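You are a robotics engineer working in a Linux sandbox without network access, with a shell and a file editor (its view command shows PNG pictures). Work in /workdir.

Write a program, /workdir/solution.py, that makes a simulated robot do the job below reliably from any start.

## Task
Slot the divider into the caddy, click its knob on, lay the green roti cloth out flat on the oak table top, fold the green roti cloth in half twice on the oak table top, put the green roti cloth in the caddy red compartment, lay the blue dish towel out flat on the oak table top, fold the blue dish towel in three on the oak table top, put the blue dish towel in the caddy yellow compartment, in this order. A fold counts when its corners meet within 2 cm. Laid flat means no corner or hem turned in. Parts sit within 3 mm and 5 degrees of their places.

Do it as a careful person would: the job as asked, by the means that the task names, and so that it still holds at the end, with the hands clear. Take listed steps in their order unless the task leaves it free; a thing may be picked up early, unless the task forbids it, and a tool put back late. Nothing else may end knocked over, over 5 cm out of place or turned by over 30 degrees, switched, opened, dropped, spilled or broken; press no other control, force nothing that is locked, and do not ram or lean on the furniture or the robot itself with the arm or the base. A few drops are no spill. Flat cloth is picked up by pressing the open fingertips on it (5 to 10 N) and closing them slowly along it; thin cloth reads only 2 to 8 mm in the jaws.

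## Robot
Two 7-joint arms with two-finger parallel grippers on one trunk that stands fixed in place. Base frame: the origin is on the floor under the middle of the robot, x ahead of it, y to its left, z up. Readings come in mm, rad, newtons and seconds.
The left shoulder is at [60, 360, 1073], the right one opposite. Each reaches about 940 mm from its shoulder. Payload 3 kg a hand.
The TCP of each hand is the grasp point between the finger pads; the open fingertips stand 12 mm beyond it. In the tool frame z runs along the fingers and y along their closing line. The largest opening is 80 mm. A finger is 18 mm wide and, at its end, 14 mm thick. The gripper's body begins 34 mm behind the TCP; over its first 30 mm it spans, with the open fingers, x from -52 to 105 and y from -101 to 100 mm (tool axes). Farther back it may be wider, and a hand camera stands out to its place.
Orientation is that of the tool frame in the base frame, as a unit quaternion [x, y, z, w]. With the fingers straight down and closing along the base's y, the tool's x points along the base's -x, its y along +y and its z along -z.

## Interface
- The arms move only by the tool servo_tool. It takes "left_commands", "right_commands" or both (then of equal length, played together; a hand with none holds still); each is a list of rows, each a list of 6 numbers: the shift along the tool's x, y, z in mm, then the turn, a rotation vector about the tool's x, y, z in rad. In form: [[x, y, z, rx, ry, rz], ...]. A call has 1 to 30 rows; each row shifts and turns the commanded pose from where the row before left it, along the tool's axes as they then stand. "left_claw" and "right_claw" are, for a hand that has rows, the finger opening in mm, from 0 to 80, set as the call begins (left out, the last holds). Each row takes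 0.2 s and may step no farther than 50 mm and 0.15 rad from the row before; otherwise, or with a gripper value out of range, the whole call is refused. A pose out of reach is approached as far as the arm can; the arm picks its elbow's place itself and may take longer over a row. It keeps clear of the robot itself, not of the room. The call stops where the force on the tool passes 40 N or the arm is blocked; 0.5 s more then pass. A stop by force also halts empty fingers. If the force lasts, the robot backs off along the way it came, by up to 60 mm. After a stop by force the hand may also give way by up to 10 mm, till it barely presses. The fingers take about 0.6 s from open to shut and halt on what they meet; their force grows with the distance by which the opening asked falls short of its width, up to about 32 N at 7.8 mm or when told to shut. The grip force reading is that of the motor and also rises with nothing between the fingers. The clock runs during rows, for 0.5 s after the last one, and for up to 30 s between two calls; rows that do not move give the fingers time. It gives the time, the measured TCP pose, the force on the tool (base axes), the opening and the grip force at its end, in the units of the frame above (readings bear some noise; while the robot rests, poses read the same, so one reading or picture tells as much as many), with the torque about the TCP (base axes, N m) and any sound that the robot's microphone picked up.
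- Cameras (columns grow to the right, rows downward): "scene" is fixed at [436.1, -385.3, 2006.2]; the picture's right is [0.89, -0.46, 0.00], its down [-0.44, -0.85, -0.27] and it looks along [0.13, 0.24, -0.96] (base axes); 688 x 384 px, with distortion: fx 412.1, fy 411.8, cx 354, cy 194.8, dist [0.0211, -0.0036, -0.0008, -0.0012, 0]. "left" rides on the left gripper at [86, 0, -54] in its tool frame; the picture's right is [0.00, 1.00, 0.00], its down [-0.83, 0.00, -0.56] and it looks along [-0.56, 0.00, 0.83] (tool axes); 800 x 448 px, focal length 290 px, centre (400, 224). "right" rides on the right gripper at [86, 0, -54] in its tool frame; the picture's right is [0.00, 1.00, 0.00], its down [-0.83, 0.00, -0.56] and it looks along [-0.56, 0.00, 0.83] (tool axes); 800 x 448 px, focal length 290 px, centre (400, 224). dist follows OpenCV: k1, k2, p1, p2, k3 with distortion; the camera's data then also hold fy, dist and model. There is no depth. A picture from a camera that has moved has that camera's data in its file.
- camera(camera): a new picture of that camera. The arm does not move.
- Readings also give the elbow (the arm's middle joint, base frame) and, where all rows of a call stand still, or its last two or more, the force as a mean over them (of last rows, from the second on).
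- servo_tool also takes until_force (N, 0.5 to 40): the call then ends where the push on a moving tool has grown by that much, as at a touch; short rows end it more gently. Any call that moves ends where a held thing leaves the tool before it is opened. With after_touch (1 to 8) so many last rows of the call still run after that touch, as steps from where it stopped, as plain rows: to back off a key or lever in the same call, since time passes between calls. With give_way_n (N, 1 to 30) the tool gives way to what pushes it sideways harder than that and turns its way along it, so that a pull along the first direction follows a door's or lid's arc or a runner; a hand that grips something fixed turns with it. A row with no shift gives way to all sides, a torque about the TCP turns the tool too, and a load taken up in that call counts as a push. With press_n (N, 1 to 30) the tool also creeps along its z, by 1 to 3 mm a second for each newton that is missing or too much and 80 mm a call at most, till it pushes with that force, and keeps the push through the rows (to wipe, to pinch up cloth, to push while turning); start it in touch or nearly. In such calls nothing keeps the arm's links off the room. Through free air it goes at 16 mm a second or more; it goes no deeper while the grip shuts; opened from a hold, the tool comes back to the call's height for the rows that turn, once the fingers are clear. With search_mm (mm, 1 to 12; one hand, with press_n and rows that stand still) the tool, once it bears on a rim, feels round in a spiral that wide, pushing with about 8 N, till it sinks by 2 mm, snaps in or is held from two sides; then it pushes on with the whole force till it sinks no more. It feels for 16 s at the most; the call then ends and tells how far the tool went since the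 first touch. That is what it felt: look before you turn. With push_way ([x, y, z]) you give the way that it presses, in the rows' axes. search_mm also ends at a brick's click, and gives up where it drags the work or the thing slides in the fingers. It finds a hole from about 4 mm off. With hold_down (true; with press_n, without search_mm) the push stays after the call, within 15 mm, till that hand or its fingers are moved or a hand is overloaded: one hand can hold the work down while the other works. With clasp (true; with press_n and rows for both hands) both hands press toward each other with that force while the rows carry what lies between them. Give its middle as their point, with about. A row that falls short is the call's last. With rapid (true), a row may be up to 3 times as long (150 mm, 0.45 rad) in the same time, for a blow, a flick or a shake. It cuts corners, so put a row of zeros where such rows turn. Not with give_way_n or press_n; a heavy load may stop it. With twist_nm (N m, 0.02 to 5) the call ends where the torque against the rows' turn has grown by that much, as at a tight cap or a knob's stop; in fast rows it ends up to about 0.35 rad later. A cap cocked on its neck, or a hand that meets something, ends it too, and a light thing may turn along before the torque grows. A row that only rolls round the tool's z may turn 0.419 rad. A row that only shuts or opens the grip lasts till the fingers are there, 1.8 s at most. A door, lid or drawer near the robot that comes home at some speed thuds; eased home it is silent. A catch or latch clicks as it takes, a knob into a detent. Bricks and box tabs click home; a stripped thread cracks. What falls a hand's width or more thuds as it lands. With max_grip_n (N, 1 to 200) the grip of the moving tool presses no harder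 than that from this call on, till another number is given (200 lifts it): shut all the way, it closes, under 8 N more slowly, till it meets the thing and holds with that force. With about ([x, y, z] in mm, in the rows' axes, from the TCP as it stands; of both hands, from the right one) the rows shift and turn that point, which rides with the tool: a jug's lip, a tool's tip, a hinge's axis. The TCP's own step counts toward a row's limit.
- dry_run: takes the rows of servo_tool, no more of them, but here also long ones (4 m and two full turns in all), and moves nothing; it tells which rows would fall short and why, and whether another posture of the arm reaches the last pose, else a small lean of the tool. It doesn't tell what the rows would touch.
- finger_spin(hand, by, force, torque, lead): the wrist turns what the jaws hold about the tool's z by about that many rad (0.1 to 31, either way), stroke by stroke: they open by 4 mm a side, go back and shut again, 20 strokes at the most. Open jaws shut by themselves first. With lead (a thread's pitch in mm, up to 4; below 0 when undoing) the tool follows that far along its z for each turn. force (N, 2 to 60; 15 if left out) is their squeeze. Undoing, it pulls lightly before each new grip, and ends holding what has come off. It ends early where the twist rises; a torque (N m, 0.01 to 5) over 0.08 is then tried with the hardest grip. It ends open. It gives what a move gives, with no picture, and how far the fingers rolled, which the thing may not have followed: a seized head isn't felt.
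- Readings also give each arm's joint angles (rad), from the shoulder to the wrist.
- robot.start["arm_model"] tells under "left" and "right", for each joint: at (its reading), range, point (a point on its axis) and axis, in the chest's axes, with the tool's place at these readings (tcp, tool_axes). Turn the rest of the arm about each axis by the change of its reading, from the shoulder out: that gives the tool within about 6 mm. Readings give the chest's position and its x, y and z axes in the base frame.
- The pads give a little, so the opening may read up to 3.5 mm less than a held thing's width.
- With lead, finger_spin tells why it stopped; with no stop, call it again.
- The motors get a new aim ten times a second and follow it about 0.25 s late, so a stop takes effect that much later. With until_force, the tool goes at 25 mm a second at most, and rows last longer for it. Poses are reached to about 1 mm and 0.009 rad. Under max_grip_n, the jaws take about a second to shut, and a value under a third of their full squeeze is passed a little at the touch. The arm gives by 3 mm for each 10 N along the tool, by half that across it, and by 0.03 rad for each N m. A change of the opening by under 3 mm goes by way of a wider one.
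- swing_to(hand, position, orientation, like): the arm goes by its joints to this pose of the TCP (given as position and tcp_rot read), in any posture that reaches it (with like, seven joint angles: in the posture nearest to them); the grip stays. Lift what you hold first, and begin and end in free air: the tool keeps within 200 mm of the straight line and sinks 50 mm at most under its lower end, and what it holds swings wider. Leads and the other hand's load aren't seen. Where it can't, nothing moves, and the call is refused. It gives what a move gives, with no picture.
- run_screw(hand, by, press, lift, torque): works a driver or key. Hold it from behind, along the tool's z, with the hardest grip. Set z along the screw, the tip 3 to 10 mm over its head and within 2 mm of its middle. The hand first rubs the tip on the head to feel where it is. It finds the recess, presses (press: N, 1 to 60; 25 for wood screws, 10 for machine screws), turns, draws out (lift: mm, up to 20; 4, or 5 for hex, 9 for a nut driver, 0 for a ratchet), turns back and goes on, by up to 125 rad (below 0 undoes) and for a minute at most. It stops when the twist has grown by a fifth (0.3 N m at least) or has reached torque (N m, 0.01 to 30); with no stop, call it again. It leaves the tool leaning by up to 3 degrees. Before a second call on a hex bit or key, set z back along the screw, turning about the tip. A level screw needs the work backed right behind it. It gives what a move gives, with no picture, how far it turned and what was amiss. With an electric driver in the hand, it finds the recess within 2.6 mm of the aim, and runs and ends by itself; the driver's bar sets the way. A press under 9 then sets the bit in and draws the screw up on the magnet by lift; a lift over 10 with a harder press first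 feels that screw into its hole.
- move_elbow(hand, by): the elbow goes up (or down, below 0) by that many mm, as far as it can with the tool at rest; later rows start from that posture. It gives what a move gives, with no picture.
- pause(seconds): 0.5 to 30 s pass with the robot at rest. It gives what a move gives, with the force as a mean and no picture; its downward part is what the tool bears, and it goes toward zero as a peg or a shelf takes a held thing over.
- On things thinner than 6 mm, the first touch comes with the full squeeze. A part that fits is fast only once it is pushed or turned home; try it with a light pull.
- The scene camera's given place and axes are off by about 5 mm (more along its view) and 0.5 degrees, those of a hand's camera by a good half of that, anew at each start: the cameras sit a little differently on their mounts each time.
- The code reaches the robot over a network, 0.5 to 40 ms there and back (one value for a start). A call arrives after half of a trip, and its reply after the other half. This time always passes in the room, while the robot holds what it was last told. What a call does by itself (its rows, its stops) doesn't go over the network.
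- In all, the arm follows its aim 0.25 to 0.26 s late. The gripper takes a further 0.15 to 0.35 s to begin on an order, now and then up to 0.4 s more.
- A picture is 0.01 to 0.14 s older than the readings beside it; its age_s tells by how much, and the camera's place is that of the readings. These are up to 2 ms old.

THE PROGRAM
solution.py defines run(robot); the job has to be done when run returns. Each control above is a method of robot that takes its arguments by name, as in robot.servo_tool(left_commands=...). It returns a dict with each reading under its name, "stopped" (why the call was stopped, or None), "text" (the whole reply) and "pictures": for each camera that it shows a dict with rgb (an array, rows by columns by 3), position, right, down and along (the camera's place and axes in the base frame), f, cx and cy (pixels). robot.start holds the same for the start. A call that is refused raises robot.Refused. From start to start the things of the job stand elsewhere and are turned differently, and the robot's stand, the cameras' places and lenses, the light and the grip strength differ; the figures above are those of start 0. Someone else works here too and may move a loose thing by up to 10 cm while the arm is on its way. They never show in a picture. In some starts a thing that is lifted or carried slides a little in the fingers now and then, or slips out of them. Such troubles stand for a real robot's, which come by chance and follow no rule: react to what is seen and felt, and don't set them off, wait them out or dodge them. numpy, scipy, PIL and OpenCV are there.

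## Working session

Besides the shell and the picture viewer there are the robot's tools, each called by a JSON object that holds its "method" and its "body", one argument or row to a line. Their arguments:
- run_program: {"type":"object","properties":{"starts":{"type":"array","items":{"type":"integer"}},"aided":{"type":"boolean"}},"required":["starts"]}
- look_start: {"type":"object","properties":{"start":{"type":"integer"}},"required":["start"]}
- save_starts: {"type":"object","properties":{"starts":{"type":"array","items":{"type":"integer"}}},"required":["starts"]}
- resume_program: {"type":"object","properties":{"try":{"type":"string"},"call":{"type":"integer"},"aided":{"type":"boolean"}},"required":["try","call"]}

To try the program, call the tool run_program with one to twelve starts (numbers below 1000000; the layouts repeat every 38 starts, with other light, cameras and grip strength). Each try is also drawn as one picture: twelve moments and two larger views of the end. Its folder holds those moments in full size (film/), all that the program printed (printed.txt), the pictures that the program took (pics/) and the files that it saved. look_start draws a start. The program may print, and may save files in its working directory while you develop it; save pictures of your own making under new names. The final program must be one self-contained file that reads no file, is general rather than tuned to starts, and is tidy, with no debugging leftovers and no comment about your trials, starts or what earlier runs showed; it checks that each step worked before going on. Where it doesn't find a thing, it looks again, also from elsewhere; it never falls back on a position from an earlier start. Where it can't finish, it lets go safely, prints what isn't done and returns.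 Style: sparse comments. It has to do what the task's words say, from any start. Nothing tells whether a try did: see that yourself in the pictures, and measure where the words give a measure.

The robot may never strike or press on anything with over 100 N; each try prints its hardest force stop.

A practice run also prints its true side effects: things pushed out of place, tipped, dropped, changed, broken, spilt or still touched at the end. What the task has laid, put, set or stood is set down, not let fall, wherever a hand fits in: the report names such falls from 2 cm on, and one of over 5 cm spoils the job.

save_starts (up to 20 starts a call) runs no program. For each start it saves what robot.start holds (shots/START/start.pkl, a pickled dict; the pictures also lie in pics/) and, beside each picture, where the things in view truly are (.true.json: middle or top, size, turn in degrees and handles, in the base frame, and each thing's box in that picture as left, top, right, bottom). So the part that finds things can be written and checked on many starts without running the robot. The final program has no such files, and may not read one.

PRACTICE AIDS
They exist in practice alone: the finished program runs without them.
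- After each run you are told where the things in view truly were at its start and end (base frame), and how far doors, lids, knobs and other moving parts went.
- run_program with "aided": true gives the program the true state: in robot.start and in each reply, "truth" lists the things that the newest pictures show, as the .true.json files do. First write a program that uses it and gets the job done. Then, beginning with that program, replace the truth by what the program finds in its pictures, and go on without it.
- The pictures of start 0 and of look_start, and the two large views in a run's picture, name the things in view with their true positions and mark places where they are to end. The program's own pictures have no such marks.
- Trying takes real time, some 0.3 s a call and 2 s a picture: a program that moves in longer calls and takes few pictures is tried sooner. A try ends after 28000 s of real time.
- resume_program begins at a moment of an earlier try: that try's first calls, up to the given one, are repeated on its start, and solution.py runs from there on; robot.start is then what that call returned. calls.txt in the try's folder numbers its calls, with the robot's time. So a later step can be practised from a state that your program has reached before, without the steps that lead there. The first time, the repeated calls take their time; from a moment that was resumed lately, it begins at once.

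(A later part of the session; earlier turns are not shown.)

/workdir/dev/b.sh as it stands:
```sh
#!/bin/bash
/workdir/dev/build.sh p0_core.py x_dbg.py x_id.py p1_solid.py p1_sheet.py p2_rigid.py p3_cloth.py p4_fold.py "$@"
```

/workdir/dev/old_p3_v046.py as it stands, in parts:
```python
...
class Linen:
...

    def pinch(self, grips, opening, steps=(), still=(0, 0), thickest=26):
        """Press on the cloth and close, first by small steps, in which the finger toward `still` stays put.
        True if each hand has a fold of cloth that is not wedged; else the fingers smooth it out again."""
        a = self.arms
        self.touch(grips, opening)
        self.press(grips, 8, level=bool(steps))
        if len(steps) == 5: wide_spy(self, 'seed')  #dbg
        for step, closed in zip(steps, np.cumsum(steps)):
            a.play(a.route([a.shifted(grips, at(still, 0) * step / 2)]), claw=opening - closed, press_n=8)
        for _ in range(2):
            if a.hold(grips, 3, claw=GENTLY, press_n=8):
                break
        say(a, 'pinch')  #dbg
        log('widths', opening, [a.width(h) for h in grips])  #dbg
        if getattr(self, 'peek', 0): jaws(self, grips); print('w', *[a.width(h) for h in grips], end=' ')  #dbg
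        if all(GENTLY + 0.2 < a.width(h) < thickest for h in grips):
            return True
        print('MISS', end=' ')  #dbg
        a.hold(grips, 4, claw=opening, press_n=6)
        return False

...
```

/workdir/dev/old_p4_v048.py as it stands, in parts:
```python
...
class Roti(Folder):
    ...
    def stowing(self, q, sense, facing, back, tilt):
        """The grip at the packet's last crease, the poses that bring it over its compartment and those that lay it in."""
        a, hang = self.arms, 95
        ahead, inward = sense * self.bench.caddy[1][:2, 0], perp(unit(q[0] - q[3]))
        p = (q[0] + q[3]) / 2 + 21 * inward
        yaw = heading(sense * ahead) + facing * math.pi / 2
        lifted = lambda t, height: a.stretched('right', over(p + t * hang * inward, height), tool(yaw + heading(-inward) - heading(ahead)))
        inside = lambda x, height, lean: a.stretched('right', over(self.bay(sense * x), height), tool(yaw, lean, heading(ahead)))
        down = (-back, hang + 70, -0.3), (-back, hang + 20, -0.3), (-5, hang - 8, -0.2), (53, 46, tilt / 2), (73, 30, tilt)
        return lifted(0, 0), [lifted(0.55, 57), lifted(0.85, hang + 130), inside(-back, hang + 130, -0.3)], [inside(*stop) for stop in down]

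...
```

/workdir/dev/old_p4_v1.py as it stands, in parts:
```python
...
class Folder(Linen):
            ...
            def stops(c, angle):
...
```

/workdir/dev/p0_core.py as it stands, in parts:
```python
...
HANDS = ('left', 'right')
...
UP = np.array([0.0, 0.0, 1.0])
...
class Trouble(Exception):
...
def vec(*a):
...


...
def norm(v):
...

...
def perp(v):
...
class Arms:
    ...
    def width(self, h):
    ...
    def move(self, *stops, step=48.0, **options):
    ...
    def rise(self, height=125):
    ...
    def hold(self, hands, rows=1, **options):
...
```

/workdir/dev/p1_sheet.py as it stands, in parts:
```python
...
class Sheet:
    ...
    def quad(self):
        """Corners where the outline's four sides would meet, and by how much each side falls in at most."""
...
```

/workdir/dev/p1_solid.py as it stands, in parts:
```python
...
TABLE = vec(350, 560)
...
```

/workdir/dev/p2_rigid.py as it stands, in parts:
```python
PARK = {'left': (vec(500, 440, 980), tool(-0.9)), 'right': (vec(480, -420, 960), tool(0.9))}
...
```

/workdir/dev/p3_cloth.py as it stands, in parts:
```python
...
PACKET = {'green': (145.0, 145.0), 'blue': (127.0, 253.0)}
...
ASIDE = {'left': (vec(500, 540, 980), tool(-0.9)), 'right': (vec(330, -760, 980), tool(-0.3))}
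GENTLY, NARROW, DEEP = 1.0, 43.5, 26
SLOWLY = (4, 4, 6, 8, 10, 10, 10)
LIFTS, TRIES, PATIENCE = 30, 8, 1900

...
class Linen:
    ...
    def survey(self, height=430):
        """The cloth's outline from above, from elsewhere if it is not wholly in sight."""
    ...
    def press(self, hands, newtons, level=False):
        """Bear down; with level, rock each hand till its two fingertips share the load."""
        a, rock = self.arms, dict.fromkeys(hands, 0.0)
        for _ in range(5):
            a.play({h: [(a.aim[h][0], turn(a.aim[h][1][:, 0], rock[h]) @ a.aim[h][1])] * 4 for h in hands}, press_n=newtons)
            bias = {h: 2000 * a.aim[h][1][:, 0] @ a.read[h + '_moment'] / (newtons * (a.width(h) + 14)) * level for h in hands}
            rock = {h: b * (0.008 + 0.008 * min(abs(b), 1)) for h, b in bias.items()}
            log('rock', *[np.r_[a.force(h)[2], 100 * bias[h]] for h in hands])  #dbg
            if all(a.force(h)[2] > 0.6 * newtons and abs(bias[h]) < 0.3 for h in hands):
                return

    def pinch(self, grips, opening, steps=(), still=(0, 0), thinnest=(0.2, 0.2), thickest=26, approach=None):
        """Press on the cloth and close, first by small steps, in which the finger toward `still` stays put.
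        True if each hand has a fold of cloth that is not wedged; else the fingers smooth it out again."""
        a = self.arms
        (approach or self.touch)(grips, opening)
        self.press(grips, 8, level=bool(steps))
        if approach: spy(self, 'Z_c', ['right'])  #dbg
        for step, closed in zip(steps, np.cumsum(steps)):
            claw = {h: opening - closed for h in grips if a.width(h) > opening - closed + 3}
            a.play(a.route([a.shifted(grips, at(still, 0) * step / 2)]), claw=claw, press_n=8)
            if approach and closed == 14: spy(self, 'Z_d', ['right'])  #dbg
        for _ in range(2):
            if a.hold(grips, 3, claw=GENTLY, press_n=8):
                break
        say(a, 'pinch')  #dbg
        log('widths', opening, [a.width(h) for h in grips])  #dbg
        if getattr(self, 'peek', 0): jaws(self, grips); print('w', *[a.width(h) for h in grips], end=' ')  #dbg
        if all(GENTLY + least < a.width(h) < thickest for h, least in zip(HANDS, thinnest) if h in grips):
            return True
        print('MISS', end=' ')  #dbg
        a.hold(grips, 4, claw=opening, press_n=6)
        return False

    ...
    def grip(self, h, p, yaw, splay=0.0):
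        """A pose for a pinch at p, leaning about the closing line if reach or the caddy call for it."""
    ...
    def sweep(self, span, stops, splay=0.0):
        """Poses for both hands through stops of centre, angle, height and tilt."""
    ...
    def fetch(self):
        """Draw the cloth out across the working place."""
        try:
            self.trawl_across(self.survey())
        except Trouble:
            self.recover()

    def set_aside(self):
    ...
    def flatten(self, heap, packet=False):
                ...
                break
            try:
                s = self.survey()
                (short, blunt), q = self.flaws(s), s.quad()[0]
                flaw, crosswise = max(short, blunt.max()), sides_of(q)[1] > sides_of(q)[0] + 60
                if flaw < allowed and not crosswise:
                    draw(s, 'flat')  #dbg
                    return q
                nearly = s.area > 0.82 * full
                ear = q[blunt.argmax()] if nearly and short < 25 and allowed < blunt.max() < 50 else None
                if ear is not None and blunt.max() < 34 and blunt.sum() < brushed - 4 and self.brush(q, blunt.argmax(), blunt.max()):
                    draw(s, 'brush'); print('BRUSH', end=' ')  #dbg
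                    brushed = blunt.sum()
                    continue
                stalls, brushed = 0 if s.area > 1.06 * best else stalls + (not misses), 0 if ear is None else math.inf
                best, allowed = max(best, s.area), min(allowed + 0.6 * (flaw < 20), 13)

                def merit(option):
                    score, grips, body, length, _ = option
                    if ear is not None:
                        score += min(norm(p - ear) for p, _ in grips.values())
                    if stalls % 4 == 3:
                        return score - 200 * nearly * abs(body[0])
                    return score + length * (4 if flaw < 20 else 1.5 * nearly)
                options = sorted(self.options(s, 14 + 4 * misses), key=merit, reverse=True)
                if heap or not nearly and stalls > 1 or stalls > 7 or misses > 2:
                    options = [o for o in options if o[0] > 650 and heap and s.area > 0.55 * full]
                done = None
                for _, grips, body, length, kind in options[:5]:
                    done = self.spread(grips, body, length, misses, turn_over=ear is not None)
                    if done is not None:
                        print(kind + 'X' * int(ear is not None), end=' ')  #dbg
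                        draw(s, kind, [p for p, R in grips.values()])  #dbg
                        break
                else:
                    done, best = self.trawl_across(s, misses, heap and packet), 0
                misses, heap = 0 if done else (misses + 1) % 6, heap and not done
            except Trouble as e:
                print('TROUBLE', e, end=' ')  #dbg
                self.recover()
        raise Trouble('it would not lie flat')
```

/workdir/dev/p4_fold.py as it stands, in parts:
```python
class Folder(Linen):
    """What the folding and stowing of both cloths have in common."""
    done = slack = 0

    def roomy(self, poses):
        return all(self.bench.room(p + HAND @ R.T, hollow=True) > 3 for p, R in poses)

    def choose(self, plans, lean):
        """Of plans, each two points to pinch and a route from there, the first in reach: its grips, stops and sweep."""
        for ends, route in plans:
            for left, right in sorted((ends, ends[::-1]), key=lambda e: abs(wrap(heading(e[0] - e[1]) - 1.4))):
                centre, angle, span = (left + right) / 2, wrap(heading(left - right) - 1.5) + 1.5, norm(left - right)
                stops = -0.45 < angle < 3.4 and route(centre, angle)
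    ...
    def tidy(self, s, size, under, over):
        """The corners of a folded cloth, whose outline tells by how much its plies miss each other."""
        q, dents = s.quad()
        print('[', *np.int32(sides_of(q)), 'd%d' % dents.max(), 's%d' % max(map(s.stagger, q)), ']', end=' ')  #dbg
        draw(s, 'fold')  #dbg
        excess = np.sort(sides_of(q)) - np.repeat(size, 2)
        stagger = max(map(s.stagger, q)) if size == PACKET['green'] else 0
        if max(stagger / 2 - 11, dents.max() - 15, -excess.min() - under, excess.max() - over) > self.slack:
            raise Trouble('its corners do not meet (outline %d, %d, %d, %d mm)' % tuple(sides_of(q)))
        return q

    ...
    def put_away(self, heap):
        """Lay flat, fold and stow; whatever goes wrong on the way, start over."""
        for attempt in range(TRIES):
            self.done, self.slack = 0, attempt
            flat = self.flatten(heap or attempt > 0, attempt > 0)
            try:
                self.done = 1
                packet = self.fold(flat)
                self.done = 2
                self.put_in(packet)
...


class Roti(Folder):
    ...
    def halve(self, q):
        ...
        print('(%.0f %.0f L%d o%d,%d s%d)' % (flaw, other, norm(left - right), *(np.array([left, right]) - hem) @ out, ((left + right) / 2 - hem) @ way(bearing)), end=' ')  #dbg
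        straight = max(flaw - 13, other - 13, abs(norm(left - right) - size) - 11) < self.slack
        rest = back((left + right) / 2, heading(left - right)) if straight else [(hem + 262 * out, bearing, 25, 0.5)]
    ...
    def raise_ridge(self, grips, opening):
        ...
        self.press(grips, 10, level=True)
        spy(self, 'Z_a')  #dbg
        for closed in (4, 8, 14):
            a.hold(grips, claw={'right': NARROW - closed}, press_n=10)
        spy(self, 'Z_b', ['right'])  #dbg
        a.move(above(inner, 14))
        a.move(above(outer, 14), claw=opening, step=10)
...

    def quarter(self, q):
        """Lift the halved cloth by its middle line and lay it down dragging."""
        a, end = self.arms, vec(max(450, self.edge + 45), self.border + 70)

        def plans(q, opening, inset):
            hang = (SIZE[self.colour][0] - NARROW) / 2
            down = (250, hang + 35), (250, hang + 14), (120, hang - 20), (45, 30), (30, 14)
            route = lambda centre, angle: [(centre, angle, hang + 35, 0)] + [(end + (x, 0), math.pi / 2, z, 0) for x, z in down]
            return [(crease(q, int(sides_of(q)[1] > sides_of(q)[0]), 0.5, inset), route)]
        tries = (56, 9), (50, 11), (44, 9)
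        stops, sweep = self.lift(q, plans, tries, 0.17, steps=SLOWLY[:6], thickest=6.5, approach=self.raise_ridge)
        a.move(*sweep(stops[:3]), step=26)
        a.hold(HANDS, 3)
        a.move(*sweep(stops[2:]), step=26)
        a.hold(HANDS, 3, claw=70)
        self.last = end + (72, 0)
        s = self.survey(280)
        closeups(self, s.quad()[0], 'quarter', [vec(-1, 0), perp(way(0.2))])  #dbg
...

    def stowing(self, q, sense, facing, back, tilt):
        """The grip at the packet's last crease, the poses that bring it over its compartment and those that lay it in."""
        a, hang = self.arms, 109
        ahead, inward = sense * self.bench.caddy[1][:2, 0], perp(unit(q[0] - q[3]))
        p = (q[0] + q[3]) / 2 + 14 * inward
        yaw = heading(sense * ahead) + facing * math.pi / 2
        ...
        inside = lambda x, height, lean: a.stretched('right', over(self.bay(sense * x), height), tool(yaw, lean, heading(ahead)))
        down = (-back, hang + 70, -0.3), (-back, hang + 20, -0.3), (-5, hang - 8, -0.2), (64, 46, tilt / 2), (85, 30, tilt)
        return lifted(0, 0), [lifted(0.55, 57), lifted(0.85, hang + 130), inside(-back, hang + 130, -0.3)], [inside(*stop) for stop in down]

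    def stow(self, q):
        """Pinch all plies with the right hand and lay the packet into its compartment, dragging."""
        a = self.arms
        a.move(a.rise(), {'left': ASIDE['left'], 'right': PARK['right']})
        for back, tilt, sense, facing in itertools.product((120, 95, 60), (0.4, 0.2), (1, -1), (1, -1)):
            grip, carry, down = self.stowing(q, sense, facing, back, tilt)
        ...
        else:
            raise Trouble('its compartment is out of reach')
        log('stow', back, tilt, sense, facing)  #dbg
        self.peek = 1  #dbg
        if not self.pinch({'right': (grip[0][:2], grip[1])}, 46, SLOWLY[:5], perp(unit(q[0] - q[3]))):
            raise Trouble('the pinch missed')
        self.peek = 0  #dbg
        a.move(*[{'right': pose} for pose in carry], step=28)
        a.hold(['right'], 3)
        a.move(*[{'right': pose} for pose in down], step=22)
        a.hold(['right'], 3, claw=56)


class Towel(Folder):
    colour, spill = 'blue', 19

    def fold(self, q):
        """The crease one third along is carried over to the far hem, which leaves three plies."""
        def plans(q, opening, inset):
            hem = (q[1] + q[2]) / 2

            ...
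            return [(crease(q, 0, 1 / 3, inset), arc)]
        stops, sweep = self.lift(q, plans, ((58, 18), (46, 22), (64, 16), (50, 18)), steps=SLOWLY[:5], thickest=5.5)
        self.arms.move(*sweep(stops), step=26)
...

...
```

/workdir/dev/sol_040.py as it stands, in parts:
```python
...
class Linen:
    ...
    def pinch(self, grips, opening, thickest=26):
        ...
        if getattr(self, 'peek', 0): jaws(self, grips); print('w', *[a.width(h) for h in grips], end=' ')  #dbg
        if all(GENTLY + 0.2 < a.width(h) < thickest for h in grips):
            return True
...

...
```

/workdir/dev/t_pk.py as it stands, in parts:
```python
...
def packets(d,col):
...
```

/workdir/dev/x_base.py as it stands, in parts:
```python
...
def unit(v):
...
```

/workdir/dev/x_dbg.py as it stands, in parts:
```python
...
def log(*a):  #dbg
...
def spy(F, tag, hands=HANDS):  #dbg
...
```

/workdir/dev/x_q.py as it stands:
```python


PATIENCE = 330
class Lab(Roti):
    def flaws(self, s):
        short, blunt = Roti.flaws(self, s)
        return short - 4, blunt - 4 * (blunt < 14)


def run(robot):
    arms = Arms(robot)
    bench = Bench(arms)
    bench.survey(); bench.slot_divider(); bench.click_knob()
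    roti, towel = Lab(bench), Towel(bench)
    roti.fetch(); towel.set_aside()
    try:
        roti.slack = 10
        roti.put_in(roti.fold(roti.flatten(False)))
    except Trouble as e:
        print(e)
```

```bash
cd /workdir; cat > dev/t_v4.py <<'E'
exec(open('/workdir/dev/t_pk.py').read().split("col=sys.argv")[0])
for r in sys.argv[1:]:
  for d in sorted(glob.glob(f'/workdir/runs/{r}*')):
    L=open(d+'/log.txt').read().split('\n')
    x=re.findall(r'-?[0-9.]+',[l for l in L if l.startswith('caddy ')][0]); edge=float(x[0])+150-m.TABLE[0]+10
    end=max(450,edge+45)
    for n,v,s,z,inside in packets(d,'green'):
        if inside: continue
        q,dents=s.quad(); print(d[-3:],n,np.int32(q-[end,0]).tolist())
E
python dev/t_v4.py 050_ 049_; grep -A40 "^lift" runs/050_start348/log.txt | tail -42 | cut -c1-160; cat dev/p1_sheet.py | sed -n 60,113p
```

```text
333 40 [[-2, -12], [157, -24], [166, 126], [16, 135]]
341 41 [[-3, -13], [150, -27], [167, 119], [14, 133]]
343 40 [[-3, -60], [149, -72], [162, 71], [16, 88]]
344 48 [[-3, -56], [158, -82], [164, 79], [16, 86]]
346 49 [[-13, -18], [151, -29], [162, 126], [16, 139]]
347 36 [[-3, -2], [142, -32], [162, 124], [8, 141]]
348 37 [[-1, -45], [155, -68], [164, 85], [16, 100]]
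333 46 [[16, -13], [165, -18], [186, 140], [26, 134]]
341 48 [[18, -10], [143, -8], [239, 195], [13, 141]]
345 53 [[17, -60], [162, -78], [209, 98], [38, 74]]
346 48 [[18, -14], [168, -16], [182, 149], [29, 127]]
347 44 [[1, -11], [162, -25], [165, 135], [21, 142]]
348 46 [[3, -36], [181, -61], [183, 111], [38, 104]]
look 25 left
look 26 right
look 27 left
look 28 right
laid t 223.6 [] ('l', [705.6, 110.8, 763.7], [0.1, 0.6, 0.6], 2.7, array([-0.29 ,  1.042,  0.665,  1.635, -0.068,  0.592, -2.812])) ('r', [462.9, 56.0, 763.6], 
look 29 left
lift [580.4, 116.2] 98.6 125.6 0 0 0
ended t 238.6 ["stopped in row 2 (left hand): the force on the tool changed by as much as was asked; the commanded pose now lies on the row's line, as far along
rock [7.3, 24.2]
rock [9.9, 49.0] [7.8, -17.1]
rock [10.4, 36.6] [10.0, -30.7]
rock [10.5, -42.1] [10.1, -30.6]
rock [10.3, 35.9] [10.4, 53.7]
rock [10.3, -90.5] [10.4, -31.3]
look 30 left
look 31 right
look 32 right
ended t 262.7 ["stopped in row 1 (right hand): the force on the tool changed by as much as was asked; the commanded pose now lies on the row's line, as far alon
rock [6.6, -9.6] [6.2, -8.6]
look 33 right
look 34 right
pinch t 278.8 [] ('l', [572.8, 175.0, 744.9], [0.8, -0.9, 7.3], 4.4, array([-0.291,  0.721,  0.517,  2.194, -0.606,  0.302, -0.724])) ('r', [589.6, 54.5, 745.2]
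widths 56 [4.4, 4.9]
look 35 left
look 36 right
look 37 left
look 38 left
untwist t 310.1 [] ('l', [500.1, 440.3, 979.8], [0.5, -0.2, -0.4], 79.7, array([-0.201, -0.168,  0.019,  2.52 ,  0.005,  0.789, -1.086])) ('r', [530.3, -445.5, 
look 39 right
refit [5296.9, -3783.8, 7299.1] 0.5 86.7
stow 120 0.4 -1 1
ended t 318.3 ["stopped in row 2 (right hand): the force on the tool changed by as much as was asked; the commanded pose now lies on the row's line, as far alon
rock [6.2, 84.3]
rock [7.8, 65.0]
rock [8.2, 79.6]
rock [7.9, 56.2]
rock [8.4, -69.2]
pinch t 333.0 [] ('l', [499.6, 539.7, 980.3], [-0.6, -0.4, -1.2], 45.5, array([-0.286, -0.091, -0.101,  2.431, -0.009,  0.799, -1.285])) ('r', [486.2, 23.2, 744
widths 46 [9.9]
look 40 right
look 41 right
refit [5300.7, -3786.2, 7299.1] 0.3 85.5
        self.inward = np.stack([-self.along[:, 1], self.along[:, 0]], 1)
        g = cv2.Sobel(self.ink, cv2.CV_32F, 1, 0) + 1j * cv2.Sobel(self.ink, cv2.CV_32F, 0, 1)
        weave = np.abs(g) ** 2 * morph(self.mask, cv2.MORPH_ERODE, 5) * np.exp(4j * np.angle(g))
        re, im = (self.sample(blur(a, 8 if self.colour == 'green' else 12), c + 8 * self.inward) for a in (weave.real, weave.imag))
        self.skew = np.abs(wrap(np.arctan2(im, re) / 4 - np.arctan2(t[:, 1], t[:, 0]), math.pi / 2))
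        stripes = g ** 2 * morph(self.mask, cv2.MORPH_ERODE, 5)
        re, im = (self.sample(blur(a, 14), c + 14 * self.inward) for a in (stripes.real, stripes.imag))
        self.lengthwise = np.cos(np.arctan2(im, re) - 2 * np.arctan2(t[:, 1], t[:, 0])) < 0

    def find_hems(self):
        """Stretches of the outline that run with the weave, as first index and length."""
        n = len(self.rim)
        good = ndimage.median_filter(self.skew, 25, mode='wrap') < 0.24
        for c in self.corners:
            for d in (-1, 1):
                if good[(c.k + 14 * d) % n]:
                    good[(c.k + d * np.arange(15)) % n] = True
        good[self.kinks] = False
        first = int(np.argmin(good))
        labels, _ = ndimage.label(np.roll(good, -first))
        return [((s.start + first - 1) % n, s.stop - s.start + 1) for s, in ndimage.find_objects(labels) if s.stop - s.start > 50]

    def square_at(self, k):
        return max([c.square for c in self.corners if abs(wrap(c.k - k, len(self.rim))) < 8], default=0.0)

    def box(self):
        """The four corners of the least rectangle round the outline, counterclockwise from the near right one."""
        b = cv2.boxPoints(cv2.minAreaRect((self.rim - self.lo).astype(np.float32))) + self.lo
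        b = np.array(sorted(b, key=lambda p: heading(p - b.mean(0))))
        return np.roll(b, -np.argmax([unit(d) @ way(-0.2) for d in np.roll(b, -1, 0) - b]), 0)

    def quad(self):
        """Corners where the outline's four sides would meet, and by how much each side falls in at most."""
        b = self.box()
        marks = [int(np.argmin(np.linalg.norm(self.rim - p, axis=1))) for p in b]
        sides = [self.rim[(i + np.arange((j - i) % len(self.rim) + 1)) % len(self.rim)] for i, j in zip(marks, np.roll(marks, -1))]
        if min(map(len, sides)) < 30:
            return b, np.full(4, 99.0)
        lines = [cv2.fitLine(np.float32(side[8:-8]), cv2.DIST_L1, 0, 0.01, 0.01).ravel() for side in sides]
        normals = [perp(l[:2]) * np.sign(perp(l[:2]) @ (self.middle - l[2:])) for l in lines]
        if min(abs(perp(normals[k - 1]) @ normals[k]) for k in range(4)) < 0.5:
            return b, np.full(4, 99.0)
        q = np.array([np.linalg.solve([normals[k - 1], normals[k]], [normals[k - 1] @ lines[k - 1][2:], normals[k] @ lines[k][2:]]) for k in range(4)])
        return q, np.array([((side - l[2:]) @ n).max() for side, l, n in zip(sides, lines, normals)])

    def stagger(self, corner):
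        """How far apart the tips of several plies show round this corner of the outline."""
        hull, tips = np.sort(cv2.convexHull(np.float32(self.rim), returnPoints=False).ravel()), []
        for i, j in zip(hull, np.roll(hull, -1)):
            part = np.roll(self.rim, -i, 0)[:(j - i) % len(self.rim) + 1]
            ends = part[[0, -1]]
            if np.linalg.norm(ends - corner, axis=1).max() < 55 and ((part - ends[0]) @ perp(unit(ends[1] - ends[0]))).max() > 3:
                tips += list(ends)
        return max([norm(a - b) for a in tips for b in tips], default=0.0)
```

```bash
cd /workdir; cp dev/p3_cloth.py dev/old_p3_v050.py; cp dev/p4_fold.py dev/old_p4_v050.py; python - <<'E'
def sub(f, pairs):
    s=open(f).read()
    for a,b in pairs:
        assert s.count(a)==1,(f,a,s.count(a))
        s=s.replace(a,b)
    open(f,'w').write(s)
sub('dev/p3_cloth.py',[
("LIFTS, TRIES, PATIENCE = 30, 8, 1900","LIFTS, TRIES, PATIENCE = 60, 14, 1900"),
("""            bias = {h: 2000 * a.aim[h][1][:, 0] @ a.read[h + '_moment'] / (newtons * (a.width(h) + 14)) * level for h in hands}
""","""            bias = {h: 2000 * a.aim[h][1][:, 0] @ a.read[h + '_moment'] / (newtons * (a.width(h) + 14))
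                    if level and a.width(h) > 30 else 0.0 for h in hands}
"""),
("still=(0, 0), thinnest=(0.2, 0.2), thickest=26","still=(0, 0), thickest=26"),
("if all(GENTLY + least < a.width(h) < thickest for h, least in zip(HANDS, thinnest) if h in grips):","if all(GENTLY + 0.2 < a.width(h) < thickest for h in grips):"),
("min(allowed + 0.6 * (flaw < 20), 13)","min(allowed + 0.9 * (flaw < 20), 14)"),
("""                nearly = s.area > 0.82 * full
""","""                nearly = s.area > 0.82 * full
                heap = heap and not nearly
"""),
("if heap or not nearly and stalls > 1 or stalls > 7 or misses > 2:","if heap or stalls > (10 if nearly else 1) or misses > 2:"),
("""            except Trouble as e:
                print('TROUBLE', e, end=' ')  #dbg
""","""            except Trouble:
                print('TROUBLE', __import__('sys').exc_info()[1], end=' ')  #dbg
"""),
])
sub('dev/p4_fold.py',[
("""    done = slack = 0
""","""    done = slack = 0
    free_end = None
"""),
("""        stagger = max(map(s.stagger, q)) if size == PACKET['green'] else 0
""","""        loose = [p for p in q if size == PACKET['green'] and (p - s.middle) @ self.free_end > 0]
        stagger = max(map(s.stagger, loose), default=0)
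"""),
("self.done, self.slack = 0, attempt\n","self.done, self.slack = 0, attempt / 2\n"),
("abs(norm(left - right) - size) - 11) < self.slack","abs(norm(left - right) - size + 4) - 14) < 2 * self.slack"),
("""        a, end = self.arms, vec(max(450, self.edge + 45), self.border + 70)
""","""        a, end, surplus = self.arms, vec(max(450, self.edge + 45), self.border + 70), 17
"""),
('''"""Lift the halved cloth by its middle line and lay it down dragging."""''',
 '''"""Lift the halved cloth by its middle line and lay it down dragging; the right hand, which gathers more, lags."""'''),
("down = (250, hang + 35), (250, hang + 14), (120, hang - 20), (45, 30), (30, 14)","down = (265, hang + 35), (265, hang + 14), (145, hang - 20), (62, 30), (30, 14)"),
("""        tries = (56, 9), (50, 11), (44, 9)
""","""
        def lagging(stops, by):
            return [{**both, 'right': (both['right'][0] + surplus * by, both['right'][1])} for both in sweep(stops)]
        tries = (55, 9), (50, 10), (46, 9), (52, 11)
"""),
("""        a.move(*sweep(stops[:3]), step=26)
        a.hold(HANDS, 3)
        a.move(*sweep(stops[2:]), step=26)
        a.hold(HANDS, 3, claw=70)
        self.last = end + (72, 0)
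""","""        a.move(*lagging(stops[:3], -UP), step=26)
        a.hold(HANDS, 3)
        spy(self, 'Z_h', ['right'])  #dbg
        a.move(*lagging(stops[2:5], -UP), *lagging(stops[4:], vec(1, 0, 0)), step=26)
        spy(self, 'Z_i', ['right'])  #dbg
        a.hold(HANDS, 3, claw=80)
        spy(self, 'Z_j', ['right'])  #dbg
        self.last, self.free_end = end + (82, 0), vec(1, 0)
"""),
("a, hang = self.arms, 109","a, hang = self.arms, 95"),
("/ 2 + 14 * inward","/ 2 + 21 * inward"),
("(64, 46, tilt / 2), (85, 30, tilt)","(53, 46, tilt / 2), (73, 30, tilt)"),
('''    def stow(self, q):
        """Pinch all plies with the right hand and lay the packet into its compartment, dragging."""
        a = self.arms
        a.move(a.rise(), {'left': ASIDE['left'], 'right': PARK['right']})
''','''    def way_in(self, q):
        """The first way of stowing that is within reach and clear of the caddy."""
        a = self.arms
'''),
("""                break
        else:
            raise Trouble('its compartment is out of reach')
        log('stow', back, tilt, sense, facing)  #dbg
        self.peek = 1  #dbg
        if not self.pinch({'right': (grip[0][:2], grip[1])}, 46, SLOWLY[:5], perp(unit(q[0] - q[3]))):
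            raise Trouble('the pinch missed')
""",'''                log('stow', back, tilt, sense, facing)  #dbg
                self.free_end = -sense * self.bench.caddy[1][:2, 0]
                return grip, carry, down
        raise Trouble('its compartment is out of reach')

    def stow(self, q):
        """Pinch all plies with the right hand and lay the packet into its compartment, dragging."""
        a = self.arms
        self.peek = 1  #dbg
        for _ in range(3):
            a.move(a.rise(), {'left': ASIDE['left'], 'right': PARK['right']})
            (p, R), carry, down = self.way_in(q)
            if self.pinch({'right': (p[:2], R)}, 60, SLOWLY, perp(unit(q[0] - q[3]))):
                break
            q = self.survey(280).quad()[0]
        else:
            raise Trouble('the pinch would not take')
'''),
("((58, 18), (46, 22), (64, 16), (50, 18))","((50, 18), (NARROW, 22), (50, 16), (NARROW, 18))"),
("""        spy(self, 'Z_a')  #dbg
""",""),
("""        spy(self, 'Z_b', ['right'])  #dbg
""",""),
])
E
grep -n "opening\|(50, \|(58, " dev/old_p4_v04[4567].py | grep -i "lift(q" ; grep -n "def slot_divider" -B2 -A40 dev/p2_rigid.py | head -80; sed -i 's/^PATIENCE = 330/PATIENCE = 300/' dev/x_q.py; dev/b.sh x_q.py && timeout 200 python dev/t_mock5.py 2>&1 | tail -8
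```

```text
dev/old_p4_v044.py:138:        stops, sweep = self.lift(q, plans, partial(self.pinch, opening=opening))
dev/old_p4_v044.py:247:        stops, sweep = self.lift(q, plans, partial(self.pinch, opening=50, evenly=True))
dev/old_p4_v044.py:265:        stops, sweep = self.lift(q, plans, partial(self.pinch, opening=60, evenly=True))
dev/old_p4_v045.py:134:        stops, sweep = self.lift(q, plans, partial(self.pinch, opening=opening))
dev/old_p4_v045.py:248:        stops, sweep = self.lift(q, plans, partial(self.pinch, opening=50, steps=SLOWLY[:4]))
dev/old_p4_v045.py:267:        stops, sweep = self.lift(q, plans, partial(self.pinch, opening=60, steps=SLOWLY, still=unit(q[1] + q[2] - q[0] - q[3])))
dev/old_p4_v047.py:132:        stops, sweep = self.lift(q, plans, [opening] * 3)
dev/old_p4_v047.py:159:        stops, sweep = self.lift(q, plans, (50, 56, 44), 0.1, steps=SLOWLY[:5], thickest=6.5, lead=lead)
254-        return False
255-
256:    def slot_divider(self):
257-        pose = self.sighted(DIVIDER_ON_OAK, self.views)
258-        for _ in range(4):
259-            taken = self.take('right', DIVIDER_ON_OAK, pose or self.search(DIVIDER_ON_OAK))
260-            if taken:
261-                self.holder, (p, R) = taken
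262-                along = lengthways(self.holder)
263-                upright = turn(along, -math.asin(R[2, 1] * np.sign(np.cross(UP, along) @ R[:, 1]))) @ R
264-                local = carried(inverse((p, upright)), (self.holder[0], turn(UP, heading(along))))
265-                self.arms.play(self.arms.route([{'right': self.arms.nearer('right', at(self.arms.aim['right'][0], TOP + 150), upright)}]))
266-                self.insert((local[0] * vec(1, 0, 1), local[1]))
267-            self.let_go('right', 36, taken and self.arms.pose('right')[0][2] > TOP + 60)
268-            if taken and self.sits(DIVIDER, FLOOR + BOARD[2]):
269-                return
270-            print('AGAIN', end=' ')  #dbg
271-            pose = None
272-        raise Trouble('it would not go in')
273-
274-    def push_on(self, local):
275-        """Bring the knob over the peg and push till it clicks."""
276-        a = self.arms
277-        for dx, dy in ((0, 0), (0, 0), (0, -2), (0, 2), (2, 0), (-2, 0), (0, -4), (0, 4), (4, 0), (-4, 0)):
278-            to = lambda z: self.bringing(local, dx, SLOT + dy, ON_PEG + z)
279-            a.play(a.route([{'right': to(30), 'left': self.watch()}]))
280-            if a.width('right') < 18:
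281-                return False
282-            local = self.in_hand(KNOB, local, [self.side_view(), a.look('right')], vec(2, 2, 0.02))
283-            a.play(a.route([{'right': to(16)}], 6))
284-            for newtons in (6, 14):
285-                a.steer('right', to(-3), newtons)
286-                say(a, 'push')  #dbg
287-                if 'snap' in a.read['text']:
288-                    return True
289-                if a.pose('right')[0][2] > to(6)[0][2]:
290-                    break
291-            print('RETRY', end=' ')  #dbg
292-        return False
293-
294-    def fetch_knob(self, pose):
295-        """Set a knob that only the left hand reaches down nearer."""
296-        a = self.arms
1738 ../solution.py
           ~~~~~~~~~~~~^^^^^^^^^^^^^^^
  File "/workdir/solution.py", line 1634, in quarter
    return self.tidy(s, PACKET[self.colour], 12, 13)
           ~~~~~~~~~^^^^^^^^^^^^^^^^^^^^^^^^^^^^^^^^
  File "/workdir/solution.py", line 1488, in tidy
    loose = [p for p in q if size == PACKET['green'] and (p - s.middle) @ self.free_end > 0]
                                                              ^^^^^^^^
AttributeError: 'FS' object has no attribute 'middle'
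```

```bash
cd /workdir; sed -i 's/(p - s.middle) @ self.free_end/(p - q.mean(0)) @ self.free_end/' dev/p4_fold.py; sed -n 234,256p dev/old_p4_v045.py; grep -n "class Towel" -A22 dev/old_p4_v047.py; dev/b.sh p5_main.py && timeout 250 python dev/t_mock3.py 2>&1 | tail -5 | cut -c1-400; dev/b.sh x_q.py && timeout 200 python dev/t_mock5.py 2>&1 | tail -8 | cut -c1-400
```

```text
class Towel(Folder):
    colour = 'blue'

    def fold(self, q):
        """The crease one third along is carried over to the far hem, which leaves three plies."""
        def plans(q):
            hem = (q[1] + q[2]) / 2

            def arc(c, angle):
                ahead, r = unit(hem - c), norm(hem - c) / 2 - 23
                return [(c + ahead * r * (1 - math.cos(t)), angle, (r + 12) * math.sin(t) ** 0.9, 0)
                        for t in np.linspace(0, math.pi, 11)[1:-1]] + [(c + ahead * 2 * r, angle, 14, 0)]
            return [(crease(q, 0, 1 / 3, 18), arc)]
        stops, sweep = self.lift(q, plans, partial(self.pinch, opening=50, steps=SLOWLY[:4]))
        self.arms.move(*sweep(stops), step=26)
        self.arms.hold(HANDS, 3, claw=66)
        self.last = (q[1] + q[2] + q.mean(0)) / 3
        q = self.tidy(self.survey(360), PACKET[self.colour], 16, 18)
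        closeups(self, q, 'thirds')  #dbg
        return q

    def stow(self, q):
205:class Towel(Folder):
206-    colour, spill = 'blue', 19
207-
208-    def fold(self, q):
209-        """The crease one third along is carried over to the far hem, which leaves three plies."""
210-        def plans(q, opening):
211-            hem = (q[1] + q[2]) / 2
212-
213-            def arc(c, angle):
214-                ahead, r = unit(hem - c), (norm(hem - c) + 7 - opening) / 2
215-                return [(c + ahead * r * (1 - math.cos(t)), angle, (r + 12) * math.sin(t) ** 0.9, 0)
216-                        for t in np.linspace(0, math.pi, 11)[1:-1]] + [(c + ahead * 2 * r, angle, 14, 0)]
217-            return [(crease(q, 0, 1 / 3, 18), arc)]
218-        stops, sweep = self.lift(q, plans, (60, 48, 66), steps=SLOWLY[:5], thickest=5.5)
219-        self.arms.move(*sweep(stops), step=26)
220-        self.arms.hold(HANDS, 3, claw=66)
221-        self.last = (q[1] + q[2] + q.mean(0)) / 3
222-        return self.tidy(self.survey(360), PACKET[self.colour], 16, 18)
223-
224-    def stow(self, q):
225-        """Pinch all plies at the near side, turn, and draw the packet in over the caddy's rim."""
226-        a, turned = self.arms, heading(self.bench.caddy[1][:, 0]) + math.pi
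227-
1751 ../solution.py
29 green 14 [780.   0.] ok  [0. 0.] | 29 blue 0 [780.   0.] ok  [0. 0.] | 
26 green 14 [580. -50.] ok  [0. 0.] | 26 blue 0 [580. -50.] ok  [0. 0.] | 
3 green 14 [730. -50.] ok  [0. 0.] | 3 blue 0 [730. -50.] ok  [0. 0.] | 
4 green 14 [630.   0.] ok  [0. 0.] | 4 blue 0 [630.   0.] ok  [0. 0.] | 
5 green 14 [630.   0.] ok  [0. 0.] | 5 blue 0 [630.   0.] ok  [0. 0.] | 
1738 ../solution.py
0 green 14 [680. -50.] its corners do not meet (outline 290, 148, 290, 148 mm) | 
29 green 14 [780.   0.] its corners do not meet (outline 290, 148, 290, 148 mm) | 
26 green 14 [580. -50.] its corners do not meet (outline 290, 148, 290, 148 mm) | 
3 green 14 [730. -50.] its corners do not meet (outline 290, 148, 290, 148 mm) | 
4 green 14 [630.   0.] its corners do not meet (outline 290, 148, 290, 148 mm) | 
5 green 14 [630.   0.] its corners do not meet (outline 290, 148, 290, 148 mm) | 
```

{"method": "run_program", "body": {
  "starts": [341,343,344,335,346,347,348,333]
}}

```text
start 341: the program ran to its end; ended at 374 s after 237 calls; force stops 1, the hardest at 40 N; side effects: none; picture: runs/051_start341/film.png
truly, at the start (base frame, mm): caddy divider middle [708.0, -230.0, 767.0], turned -7.0 degrees; divider knob middle [679.0, 71.0, 742.0], turned 130.0 degrees; green roti cloth middle [449.0, 327.0, 745.0]; oak table top top [630.0, 0.0, 730.0], turned -90.0 degrees; caddy red compartment top [480.0, -417.0, 736.0], turned -90.0 degrees; blue dish towel middle [697.0, 285.0, 747.0]; divider holder middle [708.0, -230.0, 741.0], turned -97.0 degrees; linen caddy middle [480.0, -328.0, 755.0], turned -90.0 degrees
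truly, at the end (base frame, mm): caddy divider middle [480.0, -319.0, 767.0], turned -90.0 degrees; divider knob middle [480.0, -319.0, 799.0], turned 89.0 degrees; green roti cloth middle [419.0, -423.0, 740.0]; oak table top top [630.0, 0.0, 730.0], turned -90.0 degrees; caddy red compartment top [480.0, -417.0, 736.0], turned -90.0 degrees; blue dish towel middle [651.0, 457.0, 742.0]; caddy yellow compartment top [480.0, -230.0, 736.0], turned -90.0 degrees; linen caddy middle [480.0, -328.0, 755.0], turned -90.0 degrees; turmeric cup middle [575.0, 675.0, 753.0], turned -90.0 degrees; divider holder middle [709.0, -230.0, 741.0], turned -98.0 degrees; saffron cup middle [660.0, 675.0, 753.0], turned -90.0 degrees; sumac cup middle [575.0, 755.0, 753.0], turned -90.0 degrees; cumin cup middle [660.0, 755.0, 753.0], turned -90.0 degrees
AGAIN onel onel | 30 hem | 83 d4 g4 s4 w 2.0 2.2 (2 2 L289 o8,9 s-3) relax [ 287 136 296 143 d6 s0 ] w 2.1 10.9 MISS [ 278 142 296 144 ] w 2.6 3.0 [ 145 144 150 147 d2 s0 ] w 4.7 [ 141 149 146 146 d3 s0 ]

start 343: the program ran to its end; ended at 480 s after 270 calls; force stops 0; side effects: none; picture: runs/051_start343/film.png
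truly, at the start (base frame, mm): caddy divider middle [833.0, -291.0, 767.0], turned -5.0 degrees; divider knob middle [762.0, 3.0, 742.0], turned 132.0 degrees; green roti cloth middle [528.0, 319.0, 747.0]; oak table top top [680.0, -50.0, 730.0], turned -90.0 degrees; caddy red compartment top [530.0, -467.0, 736.0], turned -90.0 degrees; blue dish towel middle [829.0, 236.0, 747.0]; caddy yellow compartment top [530.0, -280.0, 736.0], turned -90.0 degrees; linen caddy middle [530.0, -378.0, 755.0], turned -90.0 degrees; divider holder middle [833.0, -291.0, 741.0], turned -95.0 degrees; turmeric cup middle [625.0, 625.0, 753.0], turned -90.0 degrees; chilli cup middle [540.0, 625.0, 753.0], turned -90.0 degrees
truly, at the end (base frame, mm): caddy divider middle [529.0, -370.0, 767.0], turned -90.0 degrees; divider knob middle [529.0, -370.0, 799.0], turned 104.0 degrees; green roti cloth middle [478.0, -466.0, 740.0]; oak table top top [680.0, -50.0, 730.0], turned -90.0 degrees; caddy red compartment top [530.0, -467.0, 736.0], turned -90.0 degrees; blue dish towel middle [645.0, 421.0, 741.0]; caddy yellow compartment top [530.0, -280.0, 736.0], turned -90.0 degrees; linen caddy middle [530.0, -378.0, 755.0], turned -90.0 degrees; chilli cup middle [540.0, 625.0, 753.0], turned -90.0 degrees; turmeric cup middle [625.0, 625.0, 753.0], turned -90.0 degrees; nigella cup middle [540.0, 705.0, 753.0], turned -90.0 degrees; saffron cup middle [710.0, 625.0, 753.0], turned -90.0 degrees; sumac cup middle [625.0, 705.0, 753.0], turned -90.0 degrees; divider holder middle [834.0, -291.0, 741.0], turned -95.0 degrees; cumin cup middle [710.0, 705.0, 753.0], turned -90.0 degrees
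onel onel | 22 next | 32 hem | 65 next | 78 d29 g29 s18 hemX | 82 d4 g5 s6 w 1.8 2.0 (5 5 L285 o-13,9 s-13) [ 290 148 285 139 d6 s0 ] w 2.3 10.9 MISS [ 281 145 285 143 ] w 2.6 3.0 [ 149 149 149 148 d4 s0 ] w 8.0 [ 154 148 145 148 d8 s0 ]

start 344: the program ran to its end; ended at 555 s after 334 calls; force stops 0; side effects: none; picture: runs/051_start344/film.png
truly, at the start (base frame, mm): caddy divider middle [735.0, -348.0, 767.0], turned -2.0 degrees; divider knob middle [766.0, -163.0, 742.0], turned -95.0 degrees; green roti cloth middle [489.0, 326.0, 748.0]; oak table top top [680.0, -50.0, 730.0], turned -90.0 degrees; caddy red compartment top [530.0, -467.0, 736.0], turned -90.0 degrees; blue dish towel middle [746.0, 284.0, 749.0]; caddy yellow compartment top [530.0, -280.0, 736.0], turned -90.0 degrees
truly, at the end (base frame, mm): caddy divider middle [531.0, -369.0, 767.0], turned -90.0 degrees; divider knob middle [531.0, -369.0, 799.0], turned -111.0 degrees; green roti cloth middle [489.0, -472.0, 742.0]; oak table top top [680.0, -50.0, 730.0], turned -90.0 degrees; caddy red compartment top [530.0, -467.0, 736.0], turned -90.0 degrees; blue dish towel middle [665.0, 432.0, 742.0]; caddy yellow compartment top [530.0, -280.0, 736.0], turned -90.0 degrees; linen caddy middle [530.0, -378.0, 755.0], turned -90.0 degrees; chilli cup middle [540.0, 625.0, 753.0], turned -90.0 degrees; divider holder middle [736.0, -348.0, 741.0], turned -92.0 degrees; turmeric cup middle [625.0, 625.0, 753.0], turned -90.0 degrees; nigella cup middle [540.0, 705.0, 753.0], turned -90.0 degrees; saffron cup middle [710.0, 625.0, 753.0], turned -90.0 degrees; sumac cup middle [625.0, 705.0, 753.0], turned -90.0 degrees; cumin cup middle [710.0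, 705.0, 753.0], turned -90.0 degrees
onel onel | 27 MISS skew | 28 hem | 33 hem | 40 next | 80 d8 g7 s18 hem relax | 81 d8 g5 s11 w 2.2 8.2 MISS [ 275 288 276 288 ] w 2.1 2.5 (7 5 L286 o-22,2 s-19) [ 285 141 296 146 d7 s0 ] w 4.7 11.0 MISS [ 283 143 299 144 ] w 2.5 7.9 MISS [ 280 145 296 142 ] w 5.2 2.8 [ 163 146 151 151 d9 s19 ] w 3.4 [ 167 149 145 149 d9 s13 ]

start 335: the program ran to its end; ended at 447 s after 261 calls; force stops 0; side effects: none; picture: runs/051_start335/film.png
truly, at the start (base frame, mm): caddy divider middle [873.0, -155.0, 767.0], turned 29.0 degrees; divider knob middle [717.0, 80.0, 742.0], turned -37.0 degrees; green roti cloth middle [532.0, 361.0, 746.0]; oak table top top [680.0, 0.0, 730.0], turned -90.0 degrees; caddy red compartment top [530.0, -417.0, 736.0], turned -90.0 degrees; blue dish towel middle [790.0, 287.0, 750.0]; caddy yellow compartment top [530.0, -230.0, 736.0], turned -90.0 degrees; linen caddy middle [530.0, -328.0, 755.0], turned -90.0 degrees
truly, at the end (base frame, mm): caddy divider middle [530.0, -321.0, 767.0], turned -90.0 degrees; divider knob middle [530.0, -321.0, 799.0], turned -72.0 degrees; green roti cloth middle [487.0, -426.0, 743.0]; oak table top top [680.0, 0.0, 730.0], turned -90.0 degrees; caddy red compartment top [530.0, -418.0, 736.0], turned -90.0 degrees; blue dish towel middle [722.0, 474.0, 743.0]; caddy yellow compartment top [530.0, -231.0, 736.0], turned -90.0 degrees; linen caddy middle [530.0, -328.0, 755.0], turned -90.0 degrees; chilli cup middle [540.0, 675.0, 753.0], turned -90.0 degrees; turmeric cup middle [625.0, 675.0, 753.0], turned -90.0 degrees; saffron cup middle [710.0, 675.0, 753.0], turned -90.0 degrees; nigella cup middle [540.0, 755.0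, 753.0], turned -90.0 degrees; sumac cup middle [625.0, 755.0, 753.0], turned -90.0 degrees; cumin cup middle [710.0, 755.0, 753.0], turned -90.0 degrees
AGAIN onel onel | 35 next | 60 hem | 68 MISS hem | 68 hem | 74 d11 g10 s29 hem relax | 84 d10 g11 s2 w 2.5 1.6 (9 18 L288 o-34,-18 s-7) [ 296 146 293 141 d9 s0 ] w 4.4 3.4 [ 158 155 150 151 d16 s31 ] w 3.3 [ 168 171 138 150 d29 s50 ] its corners do not meet (outline 168, 171, 138, 150 mm)

start 346: the program ran to its end; ended at 491 s after 290 calls; force stops 1, the hardest at 40 N; side effects: none; picture: runs/051_start346/film.png
truly, at the start (base frame, mm): caddy divider middle [688.0, -251.0, 767.0], turned 4.0 degrees; divider knob middle [891.0, -215.0, 742.0], turned 141.0 degrees; green roti cloth middle [405.0, 388.0, 747.0]; oak table top top [630.0, 0.0, 730.0], turned -90.0 degrees; caddy red compartment top [480.0, -417.0, 736.0], turned -90.0 degrees; blue dish towel middle [793.0, 269.0, 747.0]; caddy yellow compartment top [480.0, -230.0, 736.0], turned -90.0 degrees; linen caddy middle [480.0, -328.0, 755.0], turned -90.0 degrees
truly, at the end (base frame, mm): caddy divider middle [479.0, -320.0, 767.0], turned -90.0 degrees; divider knob middle [479.0, -320.0, 799.0], turned 131.0 degrees; green roti cloth middle [467.0, -412.0, 745.0]; oak table top top [630.0, 0.0, 730.0], turned -90.0 degrees; caddy red compartment top [480.0, -418.0, 736.0], turned -90.0 degrees; blue dish towel middle [654.0, 460.0, 738.0]; caddy yellow compartment top [480.0, -231.0, 736.0], turned -90.0 degrees; linen caddy middle [480.0, -329.0, 755.0], turned -90.0 degrees; divider holder middle [688.0, -251.0, 741.0], turned -87.0 degrees
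onel onel | 27 onel | 33 onel MISS | 33 next | 56 hem | 75 d31 g36 s47 hem relax | 81 d8 g9 s12 w 2.2 2.2 (17 2 L285 o-16,-15 s0) [ 296 144 288 144 d6 s0 ] w 4.7 10.5 MISS [ 293 145 290 143 ] w 3.9 2.4 [ 166 161 152 141 d19 s35 ] w 2.4 [ 167 153 136 142 d13 s34 ]

start 347: the program ran to its end; ended at 439 s after 255 calls; force stops 0; side effects: none; picture: runs/051_start347/film.png
truly, at the start (base frame, mm): caddy divider middle [713.0, -208.0, 767.0], turned 4.0 degrees; divider knob middle [868.0, -226.0, 742.0], turned 97.0 degrees; green roti cloth middle [453.0, 317.0, 751.0]; oak table top top [630.0, 0.0, 730.0], turned -90.0 degrees; caddy red compartment top [480.0, -417.0, 736.0], turned -90.0 degrees; blue dish towel middle [770.0, 308.0, 749.0]; caddy yellow compartment top [480.0, -230.0, 736.0], turned -90.0 degrees; linen caddy middle [480.0, -328.0, 755.0], turned -90.0 degrees
truly, at the end (base frame, mm): caddy divider middle [479.0, -320.0, 767.0], turned -90.0 degrees; divider knob middle [479.0, -320.0, 799.0], turned 88.0 degrees; green roti cloth middle [545.0, 65.0, 734.0]; oak table top top [630.0, 0.0, 730.0], turned -90.0 degrees; caddy red compartment top [480.0, -417.0, 736.0], turned -90.0 degrees; blue dish towel middle [675.0, 488.0, 746.0]; caddy yellow compartment top [480.0, -230.0, 736.0], turned -90.0 degrees; divider holder middle [713.0, -208.0, 741.0], turned -86.0 degrees; linen caddy middle [480.0, -328.0, 755.0], turned -90.0 degrees
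onel onel | 27 onel | 24 next | 48 hem | 81 d18 g20 s7 hemX | 83 d11 g15 s8 BRUSH | 83 d4 g4 s10 w 2.5 2.2 (3 4 L294 o-10,12 s-12) [ 295 144 294 141 d3 s0 ] w 4.1 8.6 MISS [ 293 145 291 145 ] w 2.3 2.8 [ 168 172 148 147 d22 s49 ] its corners do not meet (outline 168, 172, 148, 147 mm)

start 348: the program ran to its end; ended at 362 s after 212 calls; force stops 0; side effects: none; picture: runs/051_start348/film.png
truly, at the start (base frame, mm): caddy divider middle [795.0, -190.0, 767.0], turned 19.0 degrees; divider knob middle [576.0, -91.0, 742.0], turned 66.0 degrees; green roti cloth middle [467.0, 361.0, 747.0]; oak table top top [680.0, -50.0, 730.0], turned -90.0 degrees; caddy red compartment top [530.0, -467.0, 736.0], turned -90.0 degrees; blue dish towel middle [790.0, 174.0, 751.0]; caddy yellow compartment top [530.0, -280.0, 736.0], turned -90.0 degrees; linen caddy middle [530.0, -378.0, 755.0], turned -90.0 degrees
truly, at the end (base frame, mm): caddy divider middle [531.0, -370.0, 767.0], turned -90.0 degrees; divider knob middle [531.0, -370.0, 799.0], turned 33.0 degrees; green roti cloth middle [548.0, 22.0, 735.0]; oak table top top [680.0, -50.0, 730.0], turned -90.0 degrees; caddy red compartment top [530.0, -467.0, 736.0], turned -90.0 degrees; blue dish towel middle [717.0, 432.0, 739.0]; caddy yellow compartment top [530.0, -280.0, 736.0], turned -90.0 degrees; divider holder middle [795.0, -190.0, 741.0], turned -71.0 degrees; linen caddy middle [530.0, -378.0, 755.0], turned -90.0 degrees
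AGAIN onel onel | 27 skew | 50 hem | 80 d6 g6 s16 hem | 82 d6 g3 s9 w 2.3 2.1 (8 2 L293 o7,0 s1) [ 294 135 291 147 d7 s0 ] w 3.0 3.2 [ 159 162 148 152 d14 s47 ] its corners do not meet (outline 159, 162, 148, 152 mm)

start 333: the program ran to its end; ended at 379 s after 209 calls; force stops 0; side effects: none; picture: runs/051_start333/film.png
truly, at the start (base frame, mm): caddy divider middle [901.0, -134.0, 767.0], turned 22.0 degrees; divider knob middle [792.0, -43.0, 742.0], turned -105.0 degrees; green roti cloth middle [577.0, 400.0, 749.0]; oak table top top [780.0, 0.0, 730.0], turned -90.0 degrees; caddy red compartment top [630.0, -417.0, 736.0], turned -90.0 degrees; blue dish towel middle [860.0, 339.0, 747.0]; caddy yellow compartment top [630.0, -230.0, 736.0], turned -90.0 degrees; linen caddy middle [630.0, -328.0, 755.0], turned -90.0 degrees; chilli cup middle [640.0, 675.0, 753.0], turned -90.0 degrees
truly, at the end (base frame, mm): caddy divider middle [629.0, -319.0, 767.0], turned -90.0 degrees; divider knob middle [629.0, -319.0, 799.0], turned -128.0 degrees; green roti cloth middle [572.0, 54.0, 735.0]; oak table top top [780.0, 0.0, 730.0], turned -90.0 degrees; caddy red compartment top [630.0, -417.0, 736.0], turned -90.0 degrees; blue dish towel middle [725.0, 468.0, 743.0]; caddy yellow compartment top [630.0, -230.0, 736.0], turned -90.0 degrees; linen caddy middle [630.0, -327.0, 755.0], turned -90.0 degrees; divider holder middle [914.0, -128.0, 741.0], turned -70.0 degrees
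onel onel | 25 skew | 48 hem | 73 d11 g16 s31 hemX | 71 hem | 84 d8 g9 s2 w 2.2 1.9 (2 5 L289 o-9,-9 s-2) [ 294 146 293 143 d5 s0 ] w 4.4 4.4 [ 147 154 154 147 d10 s45 ] its corners do not meet (outline 147, 154, 154, 147 mm)
```

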